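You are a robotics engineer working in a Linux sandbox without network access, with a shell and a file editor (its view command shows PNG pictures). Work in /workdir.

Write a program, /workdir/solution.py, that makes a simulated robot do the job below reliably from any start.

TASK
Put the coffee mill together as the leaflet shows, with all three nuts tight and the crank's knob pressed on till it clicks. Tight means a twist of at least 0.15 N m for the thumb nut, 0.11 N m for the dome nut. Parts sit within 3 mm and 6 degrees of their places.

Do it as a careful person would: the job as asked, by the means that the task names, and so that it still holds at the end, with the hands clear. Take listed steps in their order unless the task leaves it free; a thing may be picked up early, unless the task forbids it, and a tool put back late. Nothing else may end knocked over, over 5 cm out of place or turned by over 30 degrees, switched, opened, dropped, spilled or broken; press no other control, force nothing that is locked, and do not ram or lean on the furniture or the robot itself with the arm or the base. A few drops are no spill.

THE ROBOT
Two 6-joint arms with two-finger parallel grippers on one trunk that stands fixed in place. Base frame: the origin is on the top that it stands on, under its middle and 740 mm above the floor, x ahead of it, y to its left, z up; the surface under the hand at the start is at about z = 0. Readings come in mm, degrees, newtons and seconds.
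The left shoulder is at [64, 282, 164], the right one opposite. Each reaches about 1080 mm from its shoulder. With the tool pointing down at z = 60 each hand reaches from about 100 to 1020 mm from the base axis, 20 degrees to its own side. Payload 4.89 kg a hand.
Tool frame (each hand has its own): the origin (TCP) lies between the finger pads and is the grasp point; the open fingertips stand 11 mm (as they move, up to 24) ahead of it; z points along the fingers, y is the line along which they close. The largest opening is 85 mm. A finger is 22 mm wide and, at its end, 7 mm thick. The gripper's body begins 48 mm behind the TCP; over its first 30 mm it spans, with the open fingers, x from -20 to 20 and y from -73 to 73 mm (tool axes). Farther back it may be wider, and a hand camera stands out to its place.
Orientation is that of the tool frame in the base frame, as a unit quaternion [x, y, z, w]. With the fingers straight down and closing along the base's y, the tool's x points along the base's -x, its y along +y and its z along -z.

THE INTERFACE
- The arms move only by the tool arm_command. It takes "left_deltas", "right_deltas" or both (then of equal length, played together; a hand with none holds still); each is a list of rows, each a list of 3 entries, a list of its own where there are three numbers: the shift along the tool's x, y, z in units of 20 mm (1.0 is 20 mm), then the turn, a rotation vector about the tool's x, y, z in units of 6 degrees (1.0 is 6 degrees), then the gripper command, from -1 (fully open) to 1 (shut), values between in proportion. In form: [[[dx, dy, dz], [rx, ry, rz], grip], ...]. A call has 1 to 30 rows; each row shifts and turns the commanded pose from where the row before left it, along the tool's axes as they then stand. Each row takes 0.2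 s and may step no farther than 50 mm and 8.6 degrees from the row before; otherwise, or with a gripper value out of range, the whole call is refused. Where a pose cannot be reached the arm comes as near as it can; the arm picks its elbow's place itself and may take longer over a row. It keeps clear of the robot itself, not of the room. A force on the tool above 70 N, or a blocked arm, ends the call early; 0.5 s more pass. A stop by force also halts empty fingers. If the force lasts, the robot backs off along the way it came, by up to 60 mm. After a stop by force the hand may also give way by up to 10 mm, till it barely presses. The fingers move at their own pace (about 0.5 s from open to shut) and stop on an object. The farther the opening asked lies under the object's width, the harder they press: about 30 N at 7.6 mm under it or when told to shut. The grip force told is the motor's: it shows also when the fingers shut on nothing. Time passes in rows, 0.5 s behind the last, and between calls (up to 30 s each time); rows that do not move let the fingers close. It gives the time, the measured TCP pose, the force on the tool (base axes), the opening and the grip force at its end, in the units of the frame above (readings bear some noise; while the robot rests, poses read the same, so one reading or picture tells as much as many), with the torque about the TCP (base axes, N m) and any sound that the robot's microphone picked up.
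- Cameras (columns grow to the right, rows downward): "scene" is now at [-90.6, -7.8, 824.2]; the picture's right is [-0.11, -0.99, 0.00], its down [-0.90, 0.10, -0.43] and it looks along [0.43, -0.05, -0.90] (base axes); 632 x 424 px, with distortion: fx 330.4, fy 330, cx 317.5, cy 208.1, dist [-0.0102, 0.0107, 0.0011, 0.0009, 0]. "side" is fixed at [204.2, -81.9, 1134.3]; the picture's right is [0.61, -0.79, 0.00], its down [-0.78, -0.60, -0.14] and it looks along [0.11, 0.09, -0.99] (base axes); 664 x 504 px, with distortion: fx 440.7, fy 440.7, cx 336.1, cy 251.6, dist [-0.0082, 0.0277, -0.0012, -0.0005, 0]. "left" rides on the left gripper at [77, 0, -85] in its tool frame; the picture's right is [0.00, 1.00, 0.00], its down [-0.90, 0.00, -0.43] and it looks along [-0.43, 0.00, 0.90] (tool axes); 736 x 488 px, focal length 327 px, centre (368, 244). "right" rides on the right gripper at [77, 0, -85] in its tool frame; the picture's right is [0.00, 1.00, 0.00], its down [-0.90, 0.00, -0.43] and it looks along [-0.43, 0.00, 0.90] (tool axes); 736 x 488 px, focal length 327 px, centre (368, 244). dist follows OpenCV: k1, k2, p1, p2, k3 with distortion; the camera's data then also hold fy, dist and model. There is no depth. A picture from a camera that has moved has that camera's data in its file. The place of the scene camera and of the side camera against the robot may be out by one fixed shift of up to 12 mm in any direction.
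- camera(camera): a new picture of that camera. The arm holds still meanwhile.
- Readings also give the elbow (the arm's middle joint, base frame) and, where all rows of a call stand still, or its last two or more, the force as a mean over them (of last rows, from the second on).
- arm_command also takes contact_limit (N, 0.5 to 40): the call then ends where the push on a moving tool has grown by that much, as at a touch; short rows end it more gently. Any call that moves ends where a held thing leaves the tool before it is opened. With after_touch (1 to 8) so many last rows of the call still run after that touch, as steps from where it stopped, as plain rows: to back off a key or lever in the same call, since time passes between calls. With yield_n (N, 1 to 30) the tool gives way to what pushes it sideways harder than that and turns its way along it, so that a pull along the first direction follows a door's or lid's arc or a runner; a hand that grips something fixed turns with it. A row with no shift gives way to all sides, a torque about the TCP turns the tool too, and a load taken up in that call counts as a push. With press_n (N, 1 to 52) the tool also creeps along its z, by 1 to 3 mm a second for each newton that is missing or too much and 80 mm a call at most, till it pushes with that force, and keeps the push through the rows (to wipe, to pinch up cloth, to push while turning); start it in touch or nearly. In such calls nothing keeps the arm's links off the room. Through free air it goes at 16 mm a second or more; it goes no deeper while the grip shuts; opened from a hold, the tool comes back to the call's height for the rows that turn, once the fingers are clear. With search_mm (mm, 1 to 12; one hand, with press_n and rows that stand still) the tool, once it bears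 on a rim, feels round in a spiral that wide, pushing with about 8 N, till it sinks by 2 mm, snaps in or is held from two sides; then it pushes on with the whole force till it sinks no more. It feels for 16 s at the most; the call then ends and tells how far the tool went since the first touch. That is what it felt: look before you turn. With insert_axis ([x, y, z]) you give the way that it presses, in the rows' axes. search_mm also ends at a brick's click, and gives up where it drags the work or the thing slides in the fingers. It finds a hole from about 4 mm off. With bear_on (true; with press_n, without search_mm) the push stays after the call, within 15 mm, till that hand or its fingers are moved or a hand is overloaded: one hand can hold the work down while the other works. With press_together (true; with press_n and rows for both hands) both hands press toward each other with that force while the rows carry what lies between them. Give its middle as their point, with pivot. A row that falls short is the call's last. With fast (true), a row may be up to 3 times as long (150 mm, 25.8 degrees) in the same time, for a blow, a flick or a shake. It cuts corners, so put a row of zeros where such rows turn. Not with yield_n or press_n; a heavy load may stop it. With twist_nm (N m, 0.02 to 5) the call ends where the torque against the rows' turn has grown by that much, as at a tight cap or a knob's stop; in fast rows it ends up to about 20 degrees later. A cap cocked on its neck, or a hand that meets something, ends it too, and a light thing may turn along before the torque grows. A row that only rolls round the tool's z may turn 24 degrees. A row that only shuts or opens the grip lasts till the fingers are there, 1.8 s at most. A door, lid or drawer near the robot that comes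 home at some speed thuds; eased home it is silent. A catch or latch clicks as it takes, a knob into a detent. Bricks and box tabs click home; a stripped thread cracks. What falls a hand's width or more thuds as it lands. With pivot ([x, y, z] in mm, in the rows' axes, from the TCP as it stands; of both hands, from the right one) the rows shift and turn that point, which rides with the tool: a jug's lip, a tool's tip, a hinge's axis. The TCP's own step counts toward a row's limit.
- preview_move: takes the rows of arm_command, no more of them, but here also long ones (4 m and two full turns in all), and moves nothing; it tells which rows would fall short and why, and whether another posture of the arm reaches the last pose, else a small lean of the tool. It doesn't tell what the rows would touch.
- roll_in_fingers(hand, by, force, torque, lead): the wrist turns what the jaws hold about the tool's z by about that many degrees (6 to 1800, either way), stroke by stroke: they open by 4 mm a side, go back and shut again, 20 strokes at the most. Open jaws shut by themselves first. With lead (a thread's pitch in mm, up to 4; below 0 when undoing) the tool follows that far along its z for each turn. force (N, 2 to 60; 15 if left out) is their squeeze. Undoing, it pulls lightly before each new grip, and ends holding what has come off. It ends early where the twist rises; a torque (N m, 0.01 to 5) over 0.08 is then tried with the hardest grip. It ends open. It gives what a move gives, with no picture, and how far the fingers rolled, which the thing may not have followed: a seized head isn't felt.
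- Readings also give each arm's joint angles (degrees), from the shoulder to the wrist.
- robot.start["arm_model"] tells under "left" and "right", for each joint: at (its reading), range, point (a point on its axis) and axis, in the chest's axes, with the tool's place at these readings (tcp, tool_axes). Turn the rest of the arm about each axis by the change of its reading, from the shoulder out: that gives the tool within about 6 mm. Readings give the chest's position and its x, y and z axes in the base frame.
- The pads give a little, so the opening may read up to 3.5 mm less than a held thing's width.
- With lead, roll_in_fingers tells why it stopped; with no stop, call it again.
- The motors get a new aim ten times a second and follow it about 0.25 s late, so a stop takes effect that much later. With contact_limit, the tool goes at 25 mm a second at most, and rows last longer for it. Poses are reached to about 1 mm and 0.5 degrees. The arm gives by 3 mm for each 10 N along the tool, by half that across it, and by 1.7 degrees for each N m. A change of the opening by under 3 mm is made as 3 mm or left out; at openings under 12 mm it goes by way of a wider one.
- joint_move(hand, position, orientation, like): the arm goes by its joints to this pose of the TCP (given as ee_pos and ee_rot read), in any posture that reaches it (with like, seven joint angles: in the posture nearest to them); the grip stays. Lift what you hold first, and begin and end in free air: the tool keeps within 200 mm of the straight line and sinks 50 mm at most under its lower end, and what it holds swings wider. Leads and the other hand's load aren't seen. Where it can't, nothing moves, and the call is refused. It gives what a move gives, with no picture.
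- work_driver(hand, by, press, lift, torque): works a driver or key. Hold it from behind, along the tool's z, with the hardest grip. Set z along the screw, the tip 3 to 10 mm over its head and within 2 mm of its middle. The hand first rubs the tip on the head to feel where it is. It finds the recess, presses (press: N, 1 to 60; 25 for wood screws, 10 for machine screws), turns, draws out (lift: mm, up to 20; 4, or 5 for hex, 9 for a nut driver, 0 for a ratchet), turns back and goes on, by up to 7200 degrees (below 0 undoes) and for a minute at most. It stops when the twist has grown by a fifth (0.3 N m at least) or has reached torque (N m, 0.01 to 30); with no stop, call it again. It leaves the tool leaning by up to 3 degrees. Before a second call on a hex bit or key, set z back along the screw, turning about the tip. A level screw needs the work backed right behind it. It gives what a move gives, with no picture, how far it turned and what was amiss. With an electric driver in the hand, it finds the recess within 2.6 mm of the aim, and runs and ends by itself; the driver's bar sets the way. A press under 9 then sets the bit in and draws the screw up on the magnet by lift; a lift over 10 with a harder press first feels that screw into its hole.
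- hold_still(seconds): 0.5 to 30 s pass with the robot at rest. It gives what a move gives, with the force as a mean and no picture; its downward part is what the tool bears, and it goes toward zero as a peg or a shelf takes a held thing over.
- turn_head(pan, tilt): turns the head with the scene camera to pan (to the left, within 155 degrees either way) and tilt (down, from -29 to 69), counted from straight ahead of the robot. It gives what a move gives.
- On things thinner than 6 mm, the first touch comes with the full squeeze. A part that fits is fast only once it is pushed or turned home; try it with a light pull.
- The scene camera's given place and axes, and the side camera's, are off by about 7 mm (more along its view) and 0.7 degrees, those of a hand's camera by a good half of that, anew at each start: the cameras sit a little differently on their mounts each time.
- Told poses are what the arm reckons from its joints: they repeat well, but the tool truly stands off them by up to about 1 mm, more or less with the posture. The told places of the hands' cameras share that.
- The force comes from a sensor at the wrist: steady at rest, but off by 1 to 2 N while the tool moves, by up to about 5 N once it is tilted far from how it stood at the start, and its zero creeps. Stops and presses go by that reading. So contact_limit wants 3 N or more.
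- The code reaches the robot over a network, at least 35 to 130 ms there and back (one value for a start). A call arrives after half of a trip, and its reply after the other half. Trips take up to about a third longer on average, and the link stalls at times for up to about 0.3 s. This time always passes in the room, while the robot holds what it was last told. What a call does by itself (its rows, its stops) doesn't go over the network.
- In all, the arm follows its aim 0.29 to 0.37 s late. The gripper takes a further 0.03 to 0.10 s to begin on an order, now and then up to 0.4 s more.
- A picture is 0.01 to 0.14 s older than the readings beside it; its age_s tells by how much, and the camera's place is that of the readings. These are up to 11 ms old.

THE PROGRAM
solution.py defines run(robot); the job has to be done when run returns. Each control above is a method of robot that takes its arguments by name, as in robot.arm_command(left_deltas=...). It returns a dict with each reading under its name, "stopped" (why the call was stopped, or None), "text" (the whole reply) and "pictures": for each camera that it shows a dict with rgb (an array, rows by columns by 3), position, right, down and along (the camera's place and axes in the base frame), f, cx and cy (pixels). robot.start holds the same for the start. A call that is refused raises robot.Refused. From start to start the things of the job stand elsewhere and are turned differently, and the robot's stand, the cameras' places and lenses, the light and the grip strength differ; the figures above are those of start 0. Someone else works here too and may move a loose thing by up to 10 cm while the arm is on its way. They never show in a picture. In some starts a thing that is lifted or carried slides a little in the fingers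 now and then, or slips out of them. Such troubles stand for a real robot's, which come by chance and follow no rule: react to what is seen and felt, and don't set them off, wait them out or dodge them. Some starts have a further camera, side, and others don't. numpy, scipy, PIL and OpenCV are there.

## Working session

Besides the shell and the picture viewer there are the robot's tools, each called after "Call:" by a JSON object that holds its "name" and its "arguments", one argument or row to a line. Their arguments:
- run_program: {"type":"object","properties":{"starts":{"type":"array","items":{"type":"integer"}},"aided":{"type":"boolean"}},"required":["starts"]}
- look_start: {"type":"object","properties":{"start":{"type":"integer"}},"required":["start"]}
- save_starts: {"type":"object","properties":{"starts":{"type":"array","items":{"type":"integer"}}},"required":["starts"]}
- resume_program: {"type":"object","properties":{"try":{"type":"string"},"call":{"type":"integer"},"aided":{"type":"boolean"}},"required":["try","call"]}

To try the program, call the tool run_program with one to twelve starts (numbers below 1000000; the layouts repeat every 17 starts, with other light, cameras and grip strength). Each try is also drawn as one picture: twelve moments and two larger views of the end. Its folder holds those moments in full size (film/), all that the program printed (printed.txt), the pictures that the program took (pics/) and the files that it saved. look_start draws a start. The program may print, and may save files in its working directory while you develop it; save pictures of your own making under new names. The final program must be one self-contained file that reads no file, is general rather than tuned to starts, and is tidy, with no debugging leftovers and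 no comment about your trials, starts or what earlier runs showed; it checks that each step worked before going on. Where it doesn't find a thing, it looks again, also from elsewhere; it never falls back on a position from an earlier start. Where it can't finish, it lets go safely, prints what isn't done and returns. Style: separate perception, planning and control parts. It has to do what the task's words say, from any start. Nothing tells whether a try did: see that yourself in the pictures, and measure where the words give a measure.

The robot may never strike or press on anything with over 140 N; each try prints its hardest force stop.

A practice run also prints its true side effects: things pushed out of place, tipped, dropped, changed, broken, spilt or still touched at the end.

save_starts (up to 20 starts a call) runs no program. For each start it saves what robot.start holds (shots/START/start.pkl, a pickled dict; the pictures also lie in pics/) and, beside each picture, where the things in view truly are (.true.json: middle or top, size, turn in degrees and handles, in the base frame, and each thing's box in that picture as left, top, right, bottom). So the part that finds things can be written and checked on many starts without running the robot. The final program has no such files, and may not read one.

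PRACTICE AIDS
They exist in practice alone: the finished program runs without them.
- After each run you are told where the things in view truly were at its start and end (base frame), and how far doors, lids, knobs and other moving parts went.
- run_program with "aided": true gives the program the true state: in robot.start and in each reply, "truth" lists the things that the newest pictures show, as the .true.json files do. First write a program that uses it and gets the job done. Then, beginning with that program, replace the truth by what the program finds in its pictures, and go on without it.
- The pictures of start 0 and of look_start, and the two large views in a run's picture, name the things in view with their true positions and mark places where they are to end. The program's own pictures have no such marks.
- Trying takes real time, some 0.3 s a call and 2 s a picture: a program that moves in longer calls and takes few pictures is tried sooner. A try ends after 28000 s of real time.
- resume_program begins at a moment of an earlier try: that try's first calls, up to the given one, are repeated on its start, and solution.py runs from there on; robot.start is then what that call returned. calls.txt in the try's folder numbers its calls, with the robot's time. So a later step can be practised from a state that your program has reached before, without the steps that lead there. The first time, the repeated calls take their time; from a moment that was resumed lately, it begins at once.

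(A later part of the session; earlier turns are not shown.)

```bash
cd /workdir && cat src/20_parts.py src/30_vision.py
```

```text
# =============================================================================
# The mill's parts
# =============================================================================

class Pinch:
    """A place where the pads can take a part.

    They close across `width` there and touch along a band that rises by `height` from `point`.
    `spin` turns the closing line about the part's axis, `slant` tips it.
    """

    def __init__(self, point, width, height, spin=0.0, slant=0.0, slack=18.0, cost=0.0):
        self.frame = tool_pose(point, spin) @ turn("x", slant)
        self.width, self.height, self.opening, self.cost = width, height, min(width + slack, 85.0), cost

    def turned(self):
        """The same pinch with the hand the other way round."""
        other = copy.copy(self)
        other.frame = self.frame @ turn("z", 180)
        return other


class Grasp:
    """A pinch taken with the tool leaning; the fingertips' middle lies `aside` and `ahead` of the band's foot."""

    def __init__(self, pinch, lean=0.0, aside=0.0, ahead=0.0):
        self.width, self.opening, self.lean = pinch.width, pinch.opening, lean
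        self.tool = pinch.frame @ turn("y", -lean) @ shift(aside, 0, ahead - Gripper.tip(pinch.width))
        band = apply(inverse(self.tool) @ pinch.frame, np.linspace([0, 0, 0], [0, 0, -pinch.height], 30))
        held = (np.abs(band[:, 0]) < 9) & (band[:, 2] < Gripper.tip(pinch.width) + 0.01)
        self.touch = pinch.height * held.mean()
        self.middle = band[held].mean(axis=0) if held.any() else None
        self.cost = pinch.cost + abs(lean) / 30 + abs(aside) / 20 + 8 / (self.touch + 0.01) + abs(ahead) / 50
        self.corners = apply(self.tool, [(x, 0, Gripper.tip(pinch.width)) for x in (-11, 11)])

    def suits(self, pose):
        """Whether the tool points down, and the fingertips keep off the table, with the part in this pose."""
        return pose[2, :3] @ self.tool[:3, 2] < -0.5 and apply(pose, self.corners)[:, 2].min() > 1.0


class Kind:
    """A sort of part: its shape, how it can lie on the table and where it can be taken.

    `period` is the turn about its axis after which it looks the same, 0 if it is round.
    `rests` are its poses on the table other than upright, as (height of its origin, tilt about the axis `tips`).
    `tint` is its colour against the table's: logarithms of the ratios of lightness, redness and blueness.
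    A `shiny` part takes on the colours round it; a `wobbly` one is more likely to lie on its side than to stand.
    """

    def __init__(self, name, tint, solid, period, pinches, rests=(), tips="y", shiny=False, wobbly=False):
        self.name, self.tint, self.solid, self.period, self.pinches = name, tint, solid, period, pinches
        self.rests = [np.eye(4)] + [shift(z=height) @ turn(tips, tilt) for height, tilt in rests]
        self.shiny, self.usual_rest = shiny, self.rests[wobbly]
        self.spins = [turn("z", angle) for angle in np.arange(0, 360, period or 15)]

    def shows_turn(self, pose):
        """Whether it looks different when it is turned on the table as it lies in this pose."""
        return bool(self.period) or abs(pose[2, 2]) < 0.95

    def spins_in(self, pose):
        """The turns about its axis that leave it as it lies, with the pinches level."""
        return self.spins if abs(pose[2, 2]) > 0.95 else self.spins[::12]

    def rests_toward(self, pose):
        """The rests between upright and the one it has in `pose`, upright first."""
        up = slice(0 if self.period else 2, 3)
        steps = int(np.argmin([np.linalg.norm(rest[2, up] - pose[2, up]) for rest in self.rests]))
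        return self.rests[:steps + 1] + self.rests[:1] * (steps == 0)

    def leaves_room(self, grasp):
        """Whether the open hand touches the part nowhere."""
        palm = Gripper.fingers(grasp.opening)[-1]
        return (self.solid.distance(apply(grasp.tool, Gripper.skin(round(grasp.opening)))).min() >= 0
                and palm.distance(apply(inverse(grasp.tool), self.solid.skin[::3])).min() > 3)

    def lying(self, rest):
        """The pose `rest`, shifted so that the part's middle is over the origin."""
        return shift(*-apply(rest, self.solid.middle)[:2]) @ rest

    def grasps(self):
        """All grasps that hold it well enough to move it about, best first."""
        pinches = self.pinches + [pinch.turned() for pinch in self.pinches if self.period]
        leans = [0, 12, 24, 34, 45, 56] + [70, 90, 110, 128, 135, 156, 180] * (len(self.rests) > 1)
        grasps = set()
        for pinch, lean in itertools.product(pinches, leans + [-lean for lean in leans if lean % 180]):
            choice = [Grasp(pinch, lean, aside, ahead) for aside in ((0, -5, 5, -8, 8) if lean else (0,))
                      for ahead in ((13, 9, 6.5, 4, 2.5, 0, -2, -4, -6) if lean else (0,))]
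            choice = sorted((grasp for grasp in choice if grasp.touch > 3), key=lambda grasp: grasp.cost)
            clear = functools.cache(self.leaves_room)
            for rests in itertools.combinations_with_replacement(self.rests, 2):
                fitting = (g for g in choice if all(any(g.suits(r @ s) for s in self.spins[::12]) for r in rests))
                grasps.update(itertools.islice(filter(clear, fitting), 2))
        return sorted(grasps, key=lambda grasp: (grasp.cost, *grasp.tool.ravel()))


def bored(profile, bore, spacing=1.0, smooth=()):
    """A turned part with a straight bore right through it."""
    return Solid([Turned(profile, smooth=smooth)], [Turned([(0, bore), (profile[-1][0], bore)])], spacing=spacing)


def endwise(length, radius):
    """The pinches from end to end of a turned part that lies on its side; its ends are flat within `radius`."""
    pinch = Pinch((radius, 0, length / 2), length, 2 * radius, 90, 90, cost=2)
    return [pinch, pinch.turned()]


CASE = Kind("case", (-0.5, 0.07, 0.12), Solid(
    [Block((-66, -66, 75.5), (66, 66, 86.5)), Block((-65.2, -65.2, 0), (65.2, 65.2, 15)),
     Block((-58, -58, 15), (58, 58, 75.5))]
    + [Turned([(86.5, 5.5), (130, 5.5), (130, 3), (147, 3), (148, 2)], x, smooth=(3,)) for x in (-55, 55)],
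    [Turned([(40, 20), (79.5, 20), (79.5, 27.7), (86.5, 27.7)]), Block((-48, -58, 15), (48, 50, 56))],
    [Turned([(61, 12), (63, 12), (63, 2.9), (68, 2.9), (70, 1)])]),
    360, [Pinch((0, side * 41.3, 72.5), 49.3, 14, slack=16) for side in (-1, 1)])

DRAWER = Kind("drawer", (-0.45, 0.02, 0.0), Solid(
    [Block((-51.4, -45, 0), (51.4, -40, 44.5)), Block((-46.7, -40, 0), (46.7, 64.3, 39)),
     Turned([(0, 3.5), (10.8, 3.5), (10.8, 8.7), (20, 8.7)], pose=shift(0, -45, 23.5) @ turn("x", 90))],
    [Block((-42, -36.2, 4), (42, 55, 39))]),
    360, [Pinch((side * 44.35, y, 16), 4.7, 23, 90, slack=20) for y in (-12, 15, 36) for side in (-1, 1)])

SHAFT = Kind("burr shaft", (-0.3, -0.04, 0.05), Solid(
    [Turned([(0, 17.1), (1, 17.1), (27.6, 8.1), (27.6, 6), (96, 6)]),
     Turned([(96, 3), (115, 3), (116.5, 2)], smooth=(1,))], spacing=1.5),
    0, [Pinch((0, 0, 72), 12, 24, slack=22), Pinch((0, 0, 36), 12, 24, slack=22)], [(17.1, 97.0)], shiny=True)

SQUARE = Solid([Block((-3.8, -3.8, 96), (3.8, 3.8, 106.5))], spacing=0.6)

RING = Kind("ring burr", (-0.55, -0.11, 0.19), Solid(
    [Turned([(0, 27.1), (19.5, 27.1)])], [Turned([(0, 12), (6, 12), (19.5, 22.1)])], spacing=1.5),
    0, [Pinch((0, 0, 3), 54.2, 16.5)], [(27.1, 90), (19.5, 180)])

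HOPPER = Kind("hopper", (-0.7, 0.31, -0.11), Solid(
    [Turned([(0, 28.6), (8, 28.6), (22.6, 41.6), (39.5, 46.6)], smooth=(2,))],
    [Turned([(0, 26), (8, 26), (22.6, 39), (39.5, 44.1)], smooth=(2,))], spacing=2),
    0, [Pinch((0, side * 40.4, 25), 3.9, 15, slant=side * 16.5) for side in (1, -1)] + [Pinch((0, 0, 0), 57.2, 8)],
    [(24.8, 60), (34.8, 75), (39.5, 180)])

BRIDGE = Kind("bridge", (-0.7, -0.14, 0.23), Solid(
    [Block((-66.7, -11.8, 0), (66.7, 11.8, 9))],
    [Turned([(0, radius), (9, radius)], x) for x, radius in ((0, 6.5), (-55, 3.8), (55, 3.8))], spacing=1.5),
    180, [Pinch((x, 0, 1.5), 23.6, 7.5) for x in (0, 25, -25)])

THUMB_NUT = Kind("thumb nut", (-0.1, 0.0, -0.33), bored([(0, 7), (3, 7), (3, 11.6), (14, 11.6)], 3.3),
                 0, [Pinch((0, 0, 3), 23.4, 11), *endwise(14, 7)], [(11.6, 90), (14, 180)])

BUSH = Kind("bush", (0.22, -0.13, 0.18), bored([(0, 12), (9, 12)], 6.4),
            0, [Pinch((0, 0, 1.5), 24, 7.5)], [(8.5, 45), (12, 90)])

WHEEL = Kind("setting wheel", (-0.6, 0.55, 0.15), bored([(0, 20.6), (8, 20.6)], 6.4, 1.5),
             0, [Pinch((0, 0, 1.5), 41, 6.5)], [(20.6, 90)])

CRANK = Kind("crank", (-0.64, -0.12, 0.21), Solid(
    [Turned([(0, 12), (12, 12)]), Block((0, -6.4, 1.2), (85, 6.4, 8.5)),
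     Turned([(0, 10), (10, 10), (10, 4), (24.5, 4), (26, 2.5)], 85, smooth=(3,))],
    [Block((-4.15, -4.15, 0), (4.15, 4.15, 12))], spacing=1.2),
    360, [Pinch((x, 0, 1.5), 12.8, 7, slack=20) for x in (27, 42, 58)]
    + [Pinch((85, 0, 11.5), 8, 13, spin, cost=2) for spin in (0, 45, 90, 135)], [(12, 90), (12, -90)], "x")

DOME_NUT = Kind("dome nut", (-0.3, -0.03, 0.1), Solid(
    [Turned([(0, 12.6), (11, 12.6), (14.4, 11.4), (17.4, 8.7), (19.3, 4.7), (20, 0)], smooth=(1, 2, 3, 4))],
    [Turned([(0, 4.3), (1, 3.3), (10, 3.3)])], spacing=1),
    0, [Pinch((0, 0, 1.5), 25.5, 9.5), *endwise(20, 4)],
    [(12.6, 88), (15.2, 106), (19, 141), (20, 180)], shiny=True)

KNOB = Kind("knob", (-0.15, 0.04, -0.09), Solid(
    [Turned([(0, 11.4), (17.2, 11.4), (22.8, 15.5), (31.6, 15.8), (38.2, 13), (42, 9.7)], smooth=(2, 3, 4))],
    [Turned([(0, 5.3), (18, 5.3)])], spacing=1.2),
    0, [Pinch((0, 0, 18), 31.6, 15), *endwise(42, 9)], [(11.2, 79.5), (42, 180)], wobbly=True)

KINDS = [CASE, DRAWER, HOPPER, RING, BRIDGE, CRANK, WHEEL, BUSH, THUMB_NUT, THUMB_NUT, SHAFT, KNOB, DOME_NUT]


class Thing:
    """One part and where it is: its pose is `local` in the frame of its `holder` (a hand, another part or none)."""

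    def __init__(self, kind, pose):
        self.kind, self.holder, self.local = kind, None, pose
        self.astray, self.misses = False, []

    @property
    def pose(self):
        return self.local if self.holder is None else self.holder.pose @ self.local

    def hand_to(self, holder, pose=None):
        pose = self.pose if pose is None else pose
        self.holder, self.local = holder, pose if holder is None else inverse(holder.pose) @ pose

    def lose(self):
        """Notes that it is somewhere on the table round its last place, and has to be found again."""
        if self.holder is None:
            self.misses.append(self.pose[:2, 3])
        self.hand_to(None, raised(self.pose, -apply(self.pose, self.kind.solid.skin)[:, 2].min()))
        self.astray = True

    @property
    def footing(self):
        """The level frame on the table under it."""
        return flat_pose(*self.pose[:2, 3], tool_yaw(self.pose))

    @property
    def upright(self):
        return self.pose[2, 2] > 0.95

# =============================================================================
# Perception
# =============================================================================

def sample(image, pixels):
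    """Bilinear look-up at an array (rows, columns, 2) of pixel places; zero outside the image."""
    pixels = np.asarray(pixels, np.float32)
    return cv2.remap(image, pixels[..., 0], pixels[..., 1], cv2.INTER_LINEAR)


def edge_field(tones, floor):
    """Two channels: cosine and sine of twice the edge normal's angle, fading out where contrast is under `floor`."""
    across, down = (cv2.Sobel(tones, -1, *order, ksize=3) / 8 for order in ((1, 0), (0, 1)))
    xx, yy, xy = (across ** 2).sum(-1), (down ** 2).sum(-1), (across * down).sum(-1)
    return np.dstack([xx - yy, 2 * xy]) / (xx + yy + floor ** 2)[..., None]


def doubled(normals):
    return np.stack([normals[..., 0] ** 2 - normals[..., 1] ** 2, 2 * normals[..., 0] * normals[..., 1]], -1)


class Mount:
    """How far a hand camera sits off its told place: a shift and a turn in its own axes."""
    SPREAD = np.array([4.0, 4.0, 5.0, 0.3, 0.3, 0.3])

    def __init__(self):
        self.error = np.zeros(6)


class Picture:
    """A hand camera's picture, with where the hand stood; `limbs` are the parts of the robot that it may show."""

    def __init__(self, data, mount, gap, limbs=None):
        self.rgb, self.mount, self.gap, self.limbs = np.asarray(data["rgb"], np.uint8), mount, gap, limbs
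        self.focal, self.centre = data["f"], np.array([data["cx"], data["cy"]]) - 0.5
        told = shift(*data["position"])
        told[:3, :3] = Rotation.from_matrix(np.transpose([data["right"], data["down"], data["along"]])).as_matrix()
        self.tool = told @ inverse(Gripper.CAMERA)
        self.size = np.array(self.rgb.shape[1::-1])
        self.fingers = [Block(block.low - 0.6, block.high + 0.6) for block in Gripper.fingers(gap)]

    @property
    def pose(self):
        return self.tool @ Gripper.CAMERA @ twist(self.mount.error)

    def tones(self):
        """Smoothed logarithmic colours, so that an edge counts alike in light and in shade."""
        return np.log(cv2.GaussianBlur(self.rgb.astype(np.float32), (0, 0), 0.8) + 30)

    def field(self):
        return edge_field(self.tones, 0.022)

    def clear(self):
        """1 where the picture is not covered by the robot."""
        mask = np.ones(self.rgb.shape[:2], np.uint8)
        if self.limbs:
            coarse = np.moveaxis(np.mgrid[2:self.size[0]:4, 2:self.size[1]:4], 0, -1).transpose(1, 0, 2)
            rays = np.dstack([coarse - self.centre, np.full(coarse.shape[:2], self.focal)])
            mask -= cv2.resize(self.limbs.hides(apply(self.pose, rays), self.pose[:3, 3]).astype(np.uint8), self.size)
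        to_camera = inverse(Gripper.CAMERA @ twist(self.mount.error))
        for block in self.fingers:
            corners = self.project(apply(to_camera, list(itertools.product(*zip(block.low, block.high)))))
            cv2.fillConvexPoly(mask, cv2.convexHull(np.round(corners).astype(np.int32)), 0)
        mask[[0, -1]], mask[:, [0, -1]] = 0, 0
        return cv2.erode(mask, np.ones((7, 7), np.uint8)).astype(np.float32)

    def project(self, points):
        """Pixels of points given in the camera's frame."""
        return points[..., :2] / np.maximum(points[..., 2:], 1.0) * self.focal + self.centre

    def pixels(self, points):
        return self.project(apply(inverse(self.pose), points))

    def laid(self, image, chart, height):
        """An image of this picture's size, as it falls on a level plane over the chart."""
        plane = inverse(self.pose)[:3] @ shift(*chart.corner, height) @ np.diag([chart.cell] * 3 + [1])[:, [1, 0, 3]]
        lens = np.array([[self.focal, 0, self.centre[0]], [0, self.focal, self.centre[1]], [0, 0, 1]])
        return cv2.warpPerspective(image, lens @ plane, chart.shape[::-1], flags=cv2.INTER_LINEAR | cv2.WARP_INVERSE_MAP)

    def normals(self, points, tangents):
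        along = unit(self.project(points + 0.2 * tangents) - self.project(points))
        return np.stack([-along[..., 1], along[..., 0]], -1)

    def nearest_edges(self, pixels, normals, reach):
        """For each pixel, the offset along its normal to the likeliest edge, and that edge's weight."""
        offsets = np.arange(-reach - 1, reach + 1.01, 0.5)
        line = pixels[:, None] + offsets[:, None] * normals[:, None]
        profile = sum(sample(self.tones, line + k * normals[:, None, ::-1] * [1, -1]) for k in (-1.2, 0, 1.2)) / 3
        slope = np.linalg.norm(profile[:, 2:] - profile[:, :-2], axis=2)
        peaks = (slope[:, 1:-1] >= slope[:, 2:]) & (slope[:, 1:-1] >= slope[:, :-2])
        merit = peaks * np.sqrt(slope[:, 1:-1]) * np.exp(-(offsets[2:-2] / reach) ** 2)
        rows, best = np.arange(len(pixels)), merit.argmax(axis=1)
        before, top, after = (slope[rows, best + k] for k in range(3))
        fine = np.clip(0.5 * (before - after) / np.minimum(before - 2 * top + after, -1e-6), -1, 1)
        inside = np.all((line[:, [0, -1]] > 2) & (line[:, [0, -1]] < self.size - 3), axis=(1, 2))
        return offsets[best + 2] + 0.5 * fine, inside * (merit.max(axis=1) > 0) * top ** 2 / (top ** 2 + 0.04 ** 2)


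def hidden(points, eye, others):
    """Which of the points lie behind one of the `others`, given as (solid, pose) pairs, as seen from `eye`."""
    behind = np.zeros(len(points), bool)
    for solid, pose in others:
        if not behind.all():
            back = inverse(pose)
            behind[~behind] = solid.hides(apply(back, points[~behind]), apply(back, eye))
    return behind


class Sighting:
    """The edges of a solid that a picture should show, less those behind the fingers or behind `others`."""

    def __init__(self, picture, solid, pose, others=(), fingers=True):
        self.picture = picture
        camera = picture.pose
        points, tangents = solid.edges(apply(inverse(pose), camera[:3, 3]))
        world = apply(pose, points)
        ahead = apply(inverse(camera), world)
        seen = (ahead[:, 2] > 30) & np.all(np.abs(picture.project(ahead) - picture.centre) < picture.size / 2 - 4, 1)
        limbs = [(picture.limbs, np.eye(4))] if picture.limbs else []
        hand = [(block, picture.tool) for block in picture.fingers] * fingers
        seen[seen] = ~hidden(world[seen], camera[:3, 3], hand + limbs + list(others))
        self.points, self.tangents, self.share = points[seen], tangents[seen], seen.mean() if len(seen) else 0.0

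    def lay(self, in_camera):
        """Pixels and normals of the edges, for the solid's pose in the camera's frame."""
        points = apply(in_camera, self.points)
        return self.picture.project(points), self.picture.normals(points, self.tangents @ in_camera[:3, :3].T)

    def directions(self, in_camera):
        """The edge field that the picture has along the solid's edges, and the one that it should have."""
        pixels, normals = self.lay(in_camera)
        return np.array([sample(self.picture.field, pixels[None])[0], doubled(normals)])


def adjust(terms, values, spread, reaches, centre=0.0):
    """Fits `values` so that model edges lie on picture edges.

    Each term is a sighting and a function from the values to the solid's pose in that camera's frame.
    `spread` is how far each value is expected to lie from `centre`; `reaches` are search widths in pixels.
    """
    values, firmness = np.array(values, float), 1 / np.asarray(spread, float) ** 2
    terms = [term for term in terms if len(term[0].points)]
    for reach in reaches if terms else ():
        slopes, misses, weights = [], [], []
        for sighting, place in terms:
            pixels, normals = sighting.lay(place(values))
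            miss, weight = sighting.picture.nearest_edges(pixels, normals, reach)
            moved = [sighting.picture.project(apply(place(values + step), sighting.points))
                     for step in 0.01 * np.eye(len(values))]
            slopes.append(((np.array(moved) - pixels) * normals).sum(-1).T / 0.01)
            misses.append(miss)
            weights.append(weight)
        slopes, misses, weights = np.vstack(slopes), np.concatenate(misses), np.concatenate(weights)
        step = np.zeros(len(values))
        for tolerance in (0.6, 0.4, 0.3, 0.2, 0.2):
            trust = 2 * weights / (1 + ((slopes @ step - misses) / (tolerance * reach)) ** 2)
            step = np.linalg.solve(slopes.T @ (trust[:, None] * slopes) + np.diag(firmness),
                                   slopes.T @ (trust * misses) - firmness * (values - centre))
        values += step
    return values


class Match:
    """Fits solids that keep their places to one another into pictures.

    `members` are (solid, pose) pairs; they move with `frame`, along and about whose axes each `spread` counts.
    """

    def __init__(self, members, frame, pictures, others=()):
        self.members = [(solid, inverse(frame) @ pose) for solid, pose in members]
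        self.start, self.values, self.pictures, self.others = frame, np.zeros(6), pictures, list(others)

    @property
    def frame(self):
        return self.start @ twist(self.values)

    @property
    def pose(self):
        """Where the first member now is."""
        return self.frame @ self.members[0][1]

    def terms(self):
        placed = [(solid, self.frame @ local) for solid, local in self.members]
        terms = [(Sighting(picture, *placed[k], self.others + placed[:k] + placed[k + 1:]),
                  lambda v, front=inverse(picture.pose) @ self.start, local=local: front @ twist(v) @ local)
                 for picture in self.pictures for k, (_, local) in enumerate(self.members)]
        return [term for term in terms if len(term[0].points)]

    def scan(self, *ranges, blur=1.5):
        """Jumps to the best of all combinations of the six ranges of values."""
        steps = np.array(list(itertools.product(*[np.atleast_1d(values) for values in ranges])), float)
        shifts, turns = steps[:, :3], steps[:, 3:]
        scores = np.zeros(len(steps))
        for sighting, place in self.terms():
            picture, few = sighting.picture, slice(None, None, 1 + len(sighting.points) // 200)
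            field, front = cv2.GaussianBlur(picture.field, (0, 0), blur), inverse(picture.pose) @ self.start
            for spin in np.unique(turns, axis=0):
                rows, in_camera = np.all(turns == spin, axis=1), place(self.values + np.r_[0, 0, 0, spin])
                points = apply(in_camera, sighting.points[few]) + (shifts[rows] @ front[:3, :3].T)[:, None]
                weights = doubled(sighting.lay(in_camera)[1][few]) * (few.step or 1)
                scores[rows] += (sample(field, picture.project(points)) * weights).sum(axis=(1, 2))
        best = steps[np.argmax(scores - 1e-6 * np.abs(steps).sum(axis=1))]
        self.start, self.values = self.start @ twist(self.values + best), np.zeros(6)
        return self

    def refine(self, spread, reaches=(4, 3, 2, 1.5)):
        for stage in (reaches[:2], reaches[2:]):
            self.values = adjust(self.terms(), self.values, np.maximum(spread, 1e-3), stage)
        return self

    def rate(self):
        """Sets how well the pictures bear the fit out, from near 0 by chance to 1, and how much they show of it.

        `support` counts all edges alike; `merit` leaves out what a straight edge or shadow would give as well.
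        """
        terms = self.terms()
        views = [sighting.directions(place(self.values)) for sighting, place in terms]
        varying = [view - view.mean(axis=1, keepdims=True) for view in views]
        self.support, self.merit = (sum((seen * due).sum() for seen, due in pairs)
                                    / max(sum((due * due).sum() for _, due in pairs), 1) for pairs in (views, varying))
        self.share = max([sighting.share for sighting, _ in terms], default=0.0)
        self.extent = sum(view.shape[1] for view in views)
        return self


def square_angle(shaft_pose, pictures, others):
    """How far the square on the shaft is turned about the shaft's axis."""
    angles, span = np.arange(-45, 45, 3.0), np.arange(-1.5, 1.6, 0.3)
    supports = np.zeros(len(angles))
    for picture in pictures:
        matches = [Match([(SQUARE, shaft_pose @ turn("z", angle))], shaft_pose, [picture], others) for angle in angles]
        supports += [match.scan(span, span, 0, 0, 0, 0, blur=0.5).rate().support for match in matches]
    return angles[np.argmax(ndimage.gaussian_filter1d(supports, 1.5, mode="wrap"))]


def pad_terms(pictures):
    return [(Sighting(picture, Pads(picture.gap), picture.tool, fingers=False),
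             lambda v: inverse(Gripper.CAMERA @ twist(v[:6]))) for picture in pictures]


def calibrate_on_fingers(pictures):
    """Sets the mount of the camera that took these pictures, all with the hand wide open."""
    first = pictures[0]
    field = cv2.GaussianBlur(np.mean([edge_field(p.tones, 0.05) for p in pictures], axis=0), (0, 0), 1.2)
    points, tangents = (part[::3] for part in Pads(first.gap).samples)
    back = inverse(Gripper.CAMERA)
    points, tangents = apply(back, points), tangents @ back[:3, :3].T
    weights = doubled(first.normals(points, tangents))
    across = np.array(list(itertools.product(np.arange(-13, 13.1, 0.6), repeat=2)))
    best = (-np.inf, None)
    for depth in np.arange(-15, 15.1, 1.5):
        shifts = np.c_[across, np.full(len(across), depth)]
        scores = (sample(field, first.project(points - shifts[:, None])) * weights).sum(-1).mean(-1)
        best = max(best, (scores.max(), tuple(shifts[scores.argmax()])))
    first.mount.error = adjust(pad_terms(pictures), np.r_[best[1], 0, 0, 0], Mount.SPREAD / len(pictures) ** 0.5,
                               (4, 3, 2, 1.5, 1.5))
    for picture in pictures:
        picture.__dict__.pop("clear", None)



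def calibrate_on_solid(pictures, solid, pose, others):
    """Improves the camera's mount from pictures of a solid taken at several turns of the wrist; returns its pose."""
    mount = pictures[0].mount
    values = np.r_[mount.error, np.zeros(6)]
    for reaches in ((5, 3), (2, 1.5, 1.5)):
        terms = [(Sighting(picture, solid, pose @ twist(values[6:]), others),
                  lambda v, told=picture.tool @ Gripper.CAMERA: inverse(told @ twist(v[:6])) @ pose @ twist(v[6:]))
                 for picture in pictures]
        values = adjust(terms + pad_terms(pictures), values, np.r_[Mount.SPREAD, 5, 5, 2, 0.1, 0.1, 3], reaches)
        mount.error = values[:6]
    return pose @ twist(values[6:])
```

```bash
cd /workdir && cat src/35_search.py src/40_planning.py
```

```text
TALL = 280.0


class Overview:
    """Pictures laid over one another on level planes over a rectangle of the table."""
    RIM = 48

    def __init__(self, pictures, low, high):
        self.pictures, self.chart, self.layers = pictures, Chart(2.0, low, high), {}
        self.wide = Chart(2.0, np.subtract(low, 2 * self.RIM), np.add(high, 2 * self.RIM + 2))

    def layer(self, height):
        """The two channels of the mean edge field at this height."""
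        if height not in self.layers:
            masks = [picture.laid(picture.clear, self.wide, height)[..., None] > 0.99 for picture in self.pictures]
            field = sum(edge_field(picture.laid(picture.tones, self.wide, height), 0.06) * mask
                        for picture, mask in zip(self.pictures, masks))
            self.layers[height] = cv2.split(cv2.GaussianBlur(np.float32(field / (sum(masks) + 0.7)), (0, 0), 0.7))
        return self.layers[height]

    def response(self, points, tangents):
        """For each cell, how well the pictures' edges run along these edges if they are put there."""
        total, (rows, columns) = np.zeros(self.chart.shape, np.float32), self.chart.shape
        weights = doubled(unit(tangents[:, :2]) * [1, -1]) / len(points)
        for (i, j), z, pair in zip(np.round(points[:, :2] / 2).astype(int) + self.RIM, points[:, 2], weights):
            for plane, weight in zip(self.layer(5 * round(z / 5)), pair):
                cv2.scaleAdd(plane[i:i + rows, j:j + columns], weight, total, total)
        return total

    def likely_places(self, kind, rest):
        """Where the part's view from above fits, best first, as a level frame at its middle and its pose."""
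        rest = kind.lying(rest)
        points, tangents = kind.solid.edges(apply(inverse(rest), (0, 0, 5000)))
        few = np.random.default_rng(0).permutation(len(points))[:90]
        points, tangents = apply(rest, points[few]), tangents[few] @ rest[:3, :3].T
        step = min(20.0, 230 / np.linalg.norm(points[:, :2], axis=1).max())
        yaws = np.arange(0, kind.period or 360, step) if kind.shows_turn(rest) else np.zeros(1)
        peaks = []
        for sector in np.array_split(yaws, min(len(yaws), 6)):
            responses = np.array([self.response(apply(turn("z", yaw), points), apply(turn("z", yaw), tangents))
                                  for yaw in sector])
            best = responses.max(axis=0)
            tops = (best == cv2.dilate(best, np.ones((11, 11), np.uint8))) & (best > 0.1)
            peaks += zip(-best[tops], *self.chart.places[tops].T, sector[responses[:, tops].argmax(axis=0)])
        return ((flat_pose(*peak[1:]), flat_pose(*peak[1:]) @ rest) for peak in sorted(peaks))

    def find(self, kind, known, likely_rest, fitted=(), misses=()):
        """The pose of a part of this kind, with the things `fitted` to it, clear of the `known` ones; else None.

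        Places far from the known things count less, since the parts of one kit lie together, and so do the
        `misses`, where it was not to be had before.
        """
        others = [(thing.kind.solid, thing.pose) for thing in known]
        taken = np.zeros(self.chart.shape, np.uint8)
        for solid, pose in others:
            cells = np.transpose(self.chart.cells(apply(pose, solid.skin[::7]))[::-1])
            cv2.fillConvexPoly(taken, cv2.convexHull(cells.astype(np.int32)), 1)
        best = (0.0, None)
        for rest in sorted(kind.rests, key=lambda rest: rest is not likely_rest):
            clear = (place for place in self.likely_places(kind, rest)
                     if taken[self.chart.cells(apply(place[1], kind.solid.skin[::50]))].mean() < 0.15)
            alike = (place for place in itertools.islice(clear, 80)
                     if miscolour(kind, place[1], self.pictures, others) < 0.25)
            for count, (frame, pose) in enumerate(alike):
                if count >= (30 if best[0] < (0.6 if rest is likely_rest else 0.4) else 6):
                    break
                score, pose = self.weigh(kind, frame, pose, fitted, others)
                if others:
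                    middle = np.mean([place[:2, 3] for _, place in others], axis=0)
                    score -= max(0.0, np.linalg.norm(pose[:2, 3] - middle) - 540) / 300
                doubt = sum(np.linalg.norm(pose[:2, 3] - miss) < 20 for miss in misses)
                rank = (score + 0.08 * (rest is likely_rest)) * 0.8 ** doubt
                if score > 0.33 and rank > best[0]:
                    best = (rank, pose)
        return best[1]

    def weigh(self, kind, frame, pose, fitted, others):
        """Fits a part into the pictures near this pose; returns how well edges and colour agree, and the pose."""
        members = [(kind.solid, pose)] + [(solid, pose @ local) for solid, local in fitted]
        turns, span = kind.shows_turn(pose), np.arange(-3, 3.1, 1.0)
        match = Match(members, frame, self.pictures, others)
        match.scan(span, span, 0, 0, 0, 2 * span[::2] if turns else 0).refine((2, 2, 0.1, 0, 0, 2 * turns)).rate()
        fit = (match.share > 0.5) * min(match.support, match.merit)
        return fit - miscolour(kind, match.pose, self.pictures, others), match.pose


def likeliest_lie(kind, place, pictures, others):
    """Tries all ways in which a part can lie near a place; returns the match that explains most of the close-ups."""
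    matches, span = [], np.arange(-10, 10.1, 1.0)
    for rest in map(kind.lying, kind.rests):
        turns = kind.shows_turn(rest)
        for yaw in np.arange(0, kind.period or 360, 15) if turns else [0]:
            frame = flat_pose(*place, yaw)
            match = Match([(kind.solid, frame @ rest)], frame, pictures, others)
            matches.append(match.scan(span, span, 0, 0, 0, 0).refine((2, 2, 0.1, 0, 0, 5 * turns)).rate())
    return max(matches, key=lambda match: (match.support - 0.25) * match.extent)


def miscolour(kind, pose, pictures, others):
    """How little the colour at this pose, taken against the table round it, is that of the kind: 0 to about 1."""
    skin = apply(pose, kind.solid.skin[::len(kind.solid.skin) // 100])
    middle, angles = skin.mean(axis=0), np.linspace(0, 2 * np.pi, 40)
    radius = np.linalg.norm((skin - middle)[:, :2], axis=1).max() + 14
    ring = middle * [1, 1, 0] + radius * np.c_[np.cos(angles), np.sin(angles), 0 * angles]
    points, body = np.vstack([0.85 * skin + 0.15 * middle, ring]), np.arange(len(skin) + len(ring)) < len(skin)
    differences = []
    for picture in pictures:
        pixels, eye = picture.pixels(points), picture.pose[:3, 3]
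        seen = sample(picture.clear, pixels[None])[0] > 0.99
        seen[seen] = ~hidden(points[seen], eye, others)
        seen[seen & ~body] = ~hidden(points[seen & ~body], eye, [(kind.solid, pose)])
        if seen[body].mean() > 0.5 and seen[~body].mean() > 0.2:
            tones = sample(picture.tones, pixels[None])[0]
            differences.append(np.median(tones[seen & body], axis=0) - np.median(tones[seen & ~body], axis=0))
    if not differences:
        return 1.0
    red, green, blue = np.median(differences, axis=0)
    misses = np.abs(np.subtract((green, red - green, blue - green), kind.tint)) / (0.3, 0.08, 0.07)
    return 0.12 * np.linalg.norm(np.maximum(misses / (1.6 if kind.shiny else 1.0) - 0.7, 0))


def bare_share(pictures, things, chart):
    """For each cell the share of its views that show the table's own colour, and how many views it has."""
    middle = Chart(8.0, (100, -450), (450, 450))
    chromas = [np.log(rgb[..., ::2] / rgb[..., 1:2]) for rgb in
               (cv2.GaussianBlur(picture.rgb.astype(np.float32), (0, 0), 1.2) + 3 for picture in pictures)]
    samples = [p.laid(chroma, middle, 0)[p.laid(p.clear, middle, 0) > 0.99] for p, chroma in zip(pictures, chromas)]
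    bare, counted, views = np.zeros((3, *chart.shape), np.float32)
    for picture, chroma in zip(pictures, chromas):
        table = np.median(np.vstack([part for p, part in zip(pictures, samples) if p.mount is picture.mount]), axis=0)
        uncovered = picture.clear.copy()
        for thing in things:
            pixels = np.clip(picture.pixels(apply(thing.pose, thing.kind.solid.skin[::7])), -3000, 3000)
            cv2.fillConvexPoly(uncovered, cv2.convexHull(pixels.astype(np.int32)), 0)
        valid = picture.laid(cv2.erode(uncovered, np.ones((11, 11), np.uint8)), chart, 0) > 0.99
        alike = np.abs(chroma - table) < (0.11, 0.14)
        bare += valid * picture.laid(np.float32(alike[..., 1] & (alike[..., 0] | (picture.rgb[..., 0] > 245))), chart, 0)
        counted += valid
        views += picture.laid(picture.clear, chart, 0) > 0.99
    return np.where(counted > 0, bare / np.maximum(counted, 1), 1.0), views


def obstacle_heights(pictures, things, chart):
    """How high, cell by cell, whatever is not one of the `things` may reach.

    Broad things ahead are taken for leaflets, whose fronts lean back; the rest to be low near the parts, else tall.
    """
    def square(size):
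        return np.ones((int(size / chart.cell) | 1,) * 2, np.uint8)

    share, views = bare_share(pictures, things, chart)
    x, y = np.moveaxis(chart.places, -1, 0)
    covered = cv2.morphologyEx(np.uint8((share < 0.4) | (views == 0) & (x > 250)), cv2.MORPH_OPEN, square(12))
    cores = cv2.morphologyEx(cv2.morphologyEx(covered, cv2.MORPH_CLOSE, square(20)), cv2.MORPH_OPEN, square(90))
    broad = (cores | covered & cv2.dilate(cores, square(60))) & (x > 250)
    front = ndimage.minimum_filter1d(np.where(broad, x, np.inf).min(axis=0), len(square(60)))
    leaflets = np.clip(4 + 2.7 * (x - front), 0, TALL) * (broad.cumsum(axis=0) > 0)
    sides = [thing.pose[1, 3] for thing in things]
    rest = cv2.dilate(covered * (broad == 0), square(9)) * np.where((y > min(sides) - 150) & (y < max(sides) + 150), 55, TALL)
    return np.maximum(leaflets, rest)


def lintel_contrast(picture, case_pose):
    """How much the colour changes across the line where the top of the case's opening should be."""
    across, heights = np.meshgrid(np.arange(-40, 41, 2.0), np.arange(49, 63.1, 1.0))
    pixels = picture.pixels(apply(case_pose, np.dstack([across, np.full(across.shape, -58.0), heights])))
    tones = sample(picture.tones, pixels)
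    return float(np.median(np.linalg.norm(tones[5:] - tones[:-5], axis=2), axis=1).max())


# =============================================================================
# Planning
# =============================================================================

class Kinematics:
    """Closed-form kinematics of one arm, elbow up and wrist down."""
    UPPER, FORE, OFFSET, WRIST, TOOL = 425.0, 392.0, 134.0, 100.0, 242.0
    LIMITS = np.array([[-165, 165], [-90, 107], [10, 160], [-60, 265], [22, 158], [-170, 170]], float)

    def __init__(self, start, hand):
        self.side = -1.0 if hand == "left" else 1.0
        self.shoulder = np.add(start["arm_model"][hand]["point"][0], start["chest position"])

    def solve(self, pose):
        """Joint angles for a tool pose, or None where it is out of reach."""
        x_axis, z_axis = pose[:3, 0], pose[:3, 2]
        wrist = pose[:3, 3] - self.TOOL * z_axis - self.shoulder
        radius = np.hypot(wrist[0], wrist[1])
        if radius < self.OFFSET + 40:
            return None
        heading = np.arctan2(wrist[1], wrist[0]) - np.arcsin(self.side * self.OFFSET / radius)
        ahead = np.array([np.cos(heading), np.sin(heading), 0.0])
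        across = np.array([-ahead[1], ahead[0], 0.0])
        roll = np.arcsin(np.clip(-self.side * z_axis @ across, -1, 1))
        pitch = np.arctan2(-z_axis @ ahead, -z_axis[2])
        link = np.cos(pitch) * ahead - [0, 0, np.sin(pitch)]
        out, up = (wrist - self.WRIST * link) @ ahead, (wrist - self.WRIST * link)[2]
        bend = (out ** 2 + up ** 2 - self.UPPER ** 2 - self.FORE ** 2) / (2 * self.UPPER * self.FORE)
        if abs(bend) > 1:
            return None
        elbow = np.arccos(bend)
        lift = np.arctan2(out, up) - np.arctan2(self.FORE * np.sin(elbow), self.UPPER + self.FORE * bend)
        spin = np.arctan2(link @ pose[:3, 1], -link @ x_axis)
        joints = np.degrees([self.side * heading, lift, elbow, lift + elbow - pitch, np.pi / 2 + roll, self.side * spin])
        inside = np.all(joints >= self.LIMITS[:, 0]) and np.all(joints <= self.LIMITS[:, 1])
        return joints if inside else None

    def frames(self, joints):
        """Frames at the shoulder, the elbow, the three joints of the wrist and the tool."""
        base, lift, elbow, nod, roll, spin = joints
        shoulder = shift(*self.shoulder) @ turn("z", self.side * base)
        fore = shoulder @ turn("y", lift) @ shift(z=self.UPPER) @ turn("y", elbow)
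        first = fore @ shift(z=self.FORE) @ turn("y", -nod)
        second = first @ shift(y=self.side * self.OFFSET)
        third = second @ shift(x=self.WRIST) @ turn("x", self.side * (90 - roll)) @ turn("y", 180)
        return shoulder, fore, first, second, third, third @ turn("z", self.side * spin) @ shift(z=self.TOOL)

    def links(self, joints):
        """The arm as capsules, one row each: two ends and a radius.  Rows 0 to 2 are base, shoulder and upper arm."""
        frames = self.frames(joints)
        shoulder, elbow, first, second, third = (frame[:3, 3] for frame in frames[:5])
        out = self.side * frames[0][:3, 1]
        hand = apply(frames[5], [(0, 0, -262), (0, 0, -170), (0, 0, -170), (0, 0, -100), (0, -50, -65), (0, 50, -65),
                                 (0, -47, -40), (0, -47, 3), (0, 47, -40), (0, 47, 3), (-44, 0, -105), (80, 0, -98)])
        ends = np.vstack([shoulder * [1, 1, 0], shoulder, shoulder, shoulder + 150 * out, shoulder + 138 * out,
                          elbow + 138 * out, elbow + 150 * out, elbow, elbow, first, first, second, second, third, hand])
        return np.c_[ends.reshape(-1, 6), [65, 62, 48, 62, 40, 42, 42, 40, 40, 24, 12, 12, 22]]


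def capsule_gap(these, those):
    """The narrowest gap between two sets of capsules."""
    points, radii = beads(these)
    offsets, runs = points[:, None] - those[:, :3], those[:, 3:6] - those[:, :3]
    along = np.clip((offsets * runs).sum(-1) / (runs * runs).sum(-1), 0, 1)
    return (np.linalg.norm(offsets - along[..., None] * runs, axis=-1) - radii[:, None] - those[:, 6]).min()


class Room:
    """How high whatever stands on the table reaches, cell by cell; a hand is clear where it stays above that.

    `shunned` are tool poses at which a grasp has failed before.
    """
    CHART = Chart(1.5, (-150, -720), (780, 720))
    BOOM = np.array([[-5.0, 0, 108, -100, 0, 825, 0]])
    MAST = np.array([[0, 0, 0, 0, 0, 20, 48], [-45, 0, 80, 45, 0, 80, 36], [*BOOM[0, :6], 30]])

    def __init__(self, fixed, things, depth, shunned=()):
        self.heights, self.depth, self.shunned, self.grown = fixed.copy(), depth, shunned, {}
        for thing in things:
            points = apply(thing.pose, thing.kind.solid.skin)
            np.maximum.at(self.heights, self.CHART.cells(points), points[:, 2].astype(np.float32))

    @classmethod
    def round_robot(cls, heights):
        """Guessed heights of what stands about, with the robot's mast put in and room left under its shoulders."""
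        x, y = np.moveaxis(cls.CHART.places, -1, 0)
        mast = np.maximum(48 * (np.hypot(x, y) < 52), 108 * ((np.abs(x) < 74) & (np.abs(y) < 29)))
        ceiling = np.where(np.hypot(x - 60, np.abs(y) - 420) < 222, 90, TALL)
        return np.maximum(np.minimum(heights, ceiling), mast).astype(np.float32)

    def sinks(self, points, margin):
        """How deep each point lies in things that are grown sideways by `margin`."""
        if margin not in self.grown:
            size = 2 * int(round(margin / self.CHART.cell)) + 1
            self.grown[margin] = cv2.dilate(self.heights, cv2.getStructuringElement(cv2.MORPH_ELLIPSE, (size, size)))
        return self.grown[margin][self.CHART.cells(points)] - points[..., 2]

    def crowding(self, tools, gap):
        """For each tool pose a cost that grows as the hand nears something; infinite where it would touch."""
        tools = np.asarray(tools, np.float32)
        points = Gripper.skin(round(gap)) @ tools[:, :3, :3].transpose(0, 2, 1) + tools[:, None, :3, 3]
        cost = sum(np.minimum((self.sinks(points - [0, 0, drop], wide) > 0).sum(axis=1) ** 0.5 / 12, 1.5) * weight
                   for wide, drop, weight in ((8, 0, 1.0), (20, 0, 0.5)))
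        for pose in self.shunned:
            misses = np.linalg.norm(tools - pose, axis=1)
            cost += 4.0 * ((misses[:, 3] < 14) & (misses[:, :3].max(axis=1) < 0.6))
        touches = (self.sinks(points, 3).max(axis=1) > -0.6) | (points[..., 0].max(axis=1) > self.depth)
        return np.where(touches, np.inf, cost)


class Reach:
    """Judges the poses of one arm while the other, given by its links, stands still."""

    def __init__(self, kinematics, other, room):
        self.kinematics, self.other, self.room = kinematics, other, room

    def strain(self, joints):
        """A cost that grows as the arm nears the robot, the room or its limits; infinite where it cannot go."""
        if joints is None:
            return np.inf
        links = self.kinematics.links(joints)
        wrist, radii = beads(links[4:8])
        if (wrist[:, 0] + radii).max() > self.room.depth or self.room.sinks(wrist - [0, 0, 55], 45).max() > 0:
            return np.inf
        shoulder = np.linspace(links[1, :3], links[1, :3] + 1.13 * (links[1, 3:6] - links[1, :3]), 6)
        if self.room.sinks(shoulder - [0, 0, 66], 45).max() > 0:
            return np.inf
        gap = min(capsule_gap(links[2:], self.other) - 8, capsule_gap(links[5:], links[:3]),
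                  capsule_gap(links[3:], Room.BOOM) - 5)
        limits = Kinematics.LIMITS
        play = min((joints - limits[:, 0]).min(), (limits[:, 1] - joints).min())
        return np.inf if gap < 24 else max(0.0, 1 - (gap - 24) / 30) * 3 + max(0.0, 1 - play / 12)

    def effort(self, tools):
        """The greatest strain over poses that lie near one another, and the joints at the first."""
        first, worst = self.kinematics.solve(tools[0]), 0.0
        for tool in tools:
            joints = self.kinematics.solve(tool)
            worst = max(worst, self.strain(joints))
            if worst == np.inf or np.abs(joints - first).max() > 90:
                return np.inf, None
        return worst, first

    def stretch(self, tools):
        """How many of these poses the arm can run through from the first on, and the greatest strain on the way."""
        worst, last = 0.0, self.kinematics.solve(tools[0])
        for count, tool in enumerate(tools):
            joints = self.kinematics.solve(tool)
            if self.strain(joints) == np.inf or np.abs(joints - last).max() > 30:
                return count, worst
            worst, last = max(worst, self.strain(joints)), joints
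        return len(tools), worst

    def passable(self, joints, skin):
        """Whether the arm, with the points `skin` riding on its tool, has a wide berth in each of these postures."""
        for posture in joints:
            points = apply(self.kinematics.frames(posture)[5], skin)
            if (self.room.sinks(points, 20).max() > -14 or points[:, 0].max() > self.room.depth
                    or self.strain(posture) == np.inf):
                return False
        return True

    def route(self, start, end, skin):
        """Legs from `start` to `end`: straight up, across by the joints, straight down."""
        side = -self.kinematics.side
        places = [(x, side * y, 300) for x, y in ((400, 150), (380, 300), (300, 60), (340, 420))]
        inward = [[shift(*(place - pose[:3, 3])) @ pose for pose in (start, end)] for place in places]
        detours = ([[]] + [[pose] for pair in inward for pose in pair] + inward
                   + [[tool_pose(place, yaw)] for place in places for yaw in (0, 90, -90)])
        for detour in detours:
            for height in np.arange(min(start[2, 3], end[2, 3]), 441, 20):
                stops = [raised(pose, max(0, height - pose[2, 3])) for pose in [start] + detour + [end]]
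                corners = [self.kinematics.solve(pose) for pose in stops]
                if any(corner is None for corner in corners):
                    continue
                joints = np.vstack([np.linspace(a, b, 2 + int(np.abs(b - a).max() / 3))
                                    for a, b in zip(corners, corners[1:])])
                if self.passable(joints[[0, -1, len(joints) // 2]], skin) and self.passable(joints, skin):
                    return [between(start, stops[0], 48), self.sweep(corners), between(stops[-1], end, 48)]
        return None

    def sweep(self, corners):
        """Tool poses, one row apart, on the way through these postures."""
        fine = [self.kinematics.frames(joints)[5] for a, b in zip(corners, corners[1:])
                for joints in np.linspace(a, b, 2 + int(np.abs(b - a).max() * 1.5))]
        poses = [fine[0]]
        for pose, following in zip(fine[1:], fine[2:]):
            step = inverse(poses[-1]) @ following
            if np.linalg.norm(step[:3, 3]) > 47 or np.trace(step) - 2 < 2 * np.cos(np.radians(8.2)):
                poses.append(pose)
        return poses[1:] + [fine[-1]]


class Stop:
    """Places to take a part from or to put it, as (pose, cost) pairs, and how the arms can hold it there.

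    `way` are shifts in the base frame that the hand has to be able to make from there.
    """

    def __init__(self, places, room, reaches, way=((0, 0, 70),)):
        self.places, self.room, self.reaches = sorted(places, key=lambda place: place[1]), room, reaches
        self.way, self.known = [shift(*step) for step in ((0, 0, 0),) + tuple(way)], {}

    def holds(self, grasp):
        """For each arm that can, the ways to use this grasp here, as (cost, joints, pose of the part)."""
        if grasp not in self.known:
            found = self.known[grasp] = {}
            places = [(pose, cost) for pose, cost in self.places if grasp.suits(pose)][:120]
            costs = self.room.crowding([pose @ grasp.tool for pose, _ in places], grasp.opening) if places else []
            for cost, k in sorted((a + places[k][1], k) for k, a in enumerate(costs) if a < np.inf):
                for arm, reach in self.reaches.items():
                    if len(found.get(arm, ())) < 24:
                        strain, joints = reach.effort([step @ places[k][0] @ grasp.tool for step in self.way])
                        if strain < np.inf:
                            found.setdefault(arm, []).append((cost + strain, joints, places[k][0]))
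        return self.known[grasp]


class Transfer(typing.NamedTuple):
    """A planned pick and place: the arm, its grasp, the part's pose when taken and when set down."""
    cost: float
    arm: object
    grasp: Grasp
    source: np.ndarray
    goal: np.ndarray


def cheapest_transfer(source, target, grasps):
    """The best way from one Stop to another with one of the grasps; None if there is none."""
    best = None
    for grasp in grasps:
        if best is not None and grasp.cost > best.cost - 1.0:
            break
        for arm, picks in source.holds(grasp).items():
            places = target.holds(grasp).get(arm, ())
            for (first, taking, start), (second, setting, goal) in itertools.product(picks, places):
                travel = np.abs(taking - arm.joints).max() + np.abs(setting - taking).max()
                cost = grasp.cost + first + second + travel / 200 + 0.3 * arm.parked
                if best is None or cost < best.cost:
                    best = Transfer(cost, arm, grasp, start, goal)
    return best


class Errand:
    """Plans the moves of one part while all else stands still.

    `room` holds all else; `spare` also holds the places that are kept free; `near` is where it is wanted.
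    """

    def __init__(self, thing, room, spare, reaches, near):
        self.thing, self.kind, self.room, self.spare, self.reaches, self.near = (
            thing, thing.kind, room, spare, reaches, near)
        self.here = self.stop([(thing.pose, 0.0)])

    def stop(self, places, reaches=None):
        return Stop([(pose @ spin, cost) for pose, cost in places for spin in self.kind.spins_in(pose)],
                    self.room, reaches or self.reaches)

    def onward(self, pose, target, grasps):
        """The best transfer to `target` with the part lying in this pose."""
        return cheapest_transfer(self.stop([(pose, 0.0)], target.reaches), target, grasps)

    def within_reach(self):
        return any(self.here.holds(grasp) for grasp in self.kind.grasps)

    def free_spots(self, rest):
        """Places, best first, where the part can lie in pose `rest` with room all round and in easy reach."""
        solid, spots = self.kind.solid, []
        outline = apply(rest, solid.skin[::len(solid.skin) // 150]) * [1, 1, 0]
        yaws = np.arange(0, self.kind.period or 360, 30) if self.kind.shows_turn(rest) else [0]
        for x, y, yaw in itertools.product(np.arange(230, self.room.depth - 110, 25), np.arange(-450, 451, 25), yaws):
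            pose = flat_pose(x, y, yaw) @ shift(*-outline.mean(axis=0))
            points, place = apply(pose, outline), pose[:2, 3]
            if np.hypot(x - 60, abs(y) - 420) > 285 and self.spare.sinks(points, 20).max() <= 0:
                crowded = sum((self.spare.sinks(points, margin) > 0).mean() ** 0.3 for margin in (32, 45))
                travel = np.linalg.norm(place - self.thing.pose[:2, 3]) + np.linalg.norm(place - self.near)
                spots.append((pose @ rest, crowded + travel / 500 + abs(x - 340) / 300, (x, y, yaw)))
        chosen = []
        for pose, cost, (x, y, yaw) in sorted(spots, key=lambda spot: spot[1]):
            if all(yaw != other[2] or np.hypot(x - other[0], y - other[1]) > 55 for other in chosen):
                chosen.append((x, y, yaw))
                yield pose, cost

    def aside(self):
        """A transfer to any free spot."""
        for rest in self.kind.rests_toward(self.thing.pose):
            plan = cheapest_transfer(self.here, self.stop(itertools.islice(self.free_spots(rest), 60)), self.kind.grasps)
            if plan is not None:
                return plan
        return None

    def relay(self, target, grasps):
        """A transfer to a spot from which the part can go on to `target`, at once or by further spots."""
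        for rest in self.kind.rests_toward(self.thing.pose):
            onward = ((pose, cost, self.onward(pose, target, grasps))
                      for pose, cost in itertools.islice(self.free_spots(rest), 150))
            spots = ((pose, cost + 0.7 * plan.cost) for pose, cost, plan in onward if plan is not None)
            target, grasps = self.stop(itertools.islice(spots, 120 // len(self.kind.spins_in(rest)) // 2 + 4)), self.kind.grasps
            plan = cheapest_transfer(self.here, target, grasps)
            if plan is not None:
                return plan
        return None


def footprint(low, high, step=10.0):
    """Points all over a rectangle on the table."""
    axes = [np.linspace(a, b, 2 + int((b - a) / step)) for a, b in zip(low[:2], high[:2])]
    return np.stack(np.meshgrid(*axes, [0.0]), -1).reshape(-1, 3)


def stands(case, loose, room):
    """Poses for the case with a lane for the drawer before it, best first, each with the parts that are in the way."""
    under = footprint((-66, -66), (66, 66))
    lane = footprint((-56, -205), (56, -66))
    rooms = [Room(np.zeros_like(room.heights), [thing], room.depth) for thing in loose]
    grid = itertools.product(np.arange(260, room.depth - 200, 20), np.arange(-100, 101, 20), np.arange(0, 360, 15))
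    poses = np.array([case.footing] + [flat_pose(*place) for place in grid])
    under, lane = (points @ poses[:, :3, :3].transpose(0, 2, 1) + poses[:, None, :3, 3] for points in (under, lane))
    costs = np.hypot(poses[:, 0, 3] - 330, poses[:, 1, 3]) / 200
    costs[1:] += 1.2 + np.abs([wrap(yaw_of(pose) - yaw_of(poses[0])) for pose in poses[1:]]) / 500
    costs[(room.sinks(under, 20).max(axis=1) > 0) | (room.sinks(lane, 20).max(axis=1) > 0)] = np.inf
    blocked = []
    for thing, alone in zip(loose, rooms):
        covered = alone.sinks(under, 20).max(axis=1) > 0
        covered[0] = False
        in_lane = alone.sinks(lane, 45 if alone.heights.max() > 60 else 14).max(axis=1) > 0
        blocked.append(covered | (in_lane & (thing.kind is not DRAWER)))
    costs += np.sum(blocked, axis=0)
    for k in np.argsort(costs)[:np.isfinite(costs).sum()]:
        yield poses[k], [thing for thing, flags in zip(loose, blocked) if flags[k]]
```

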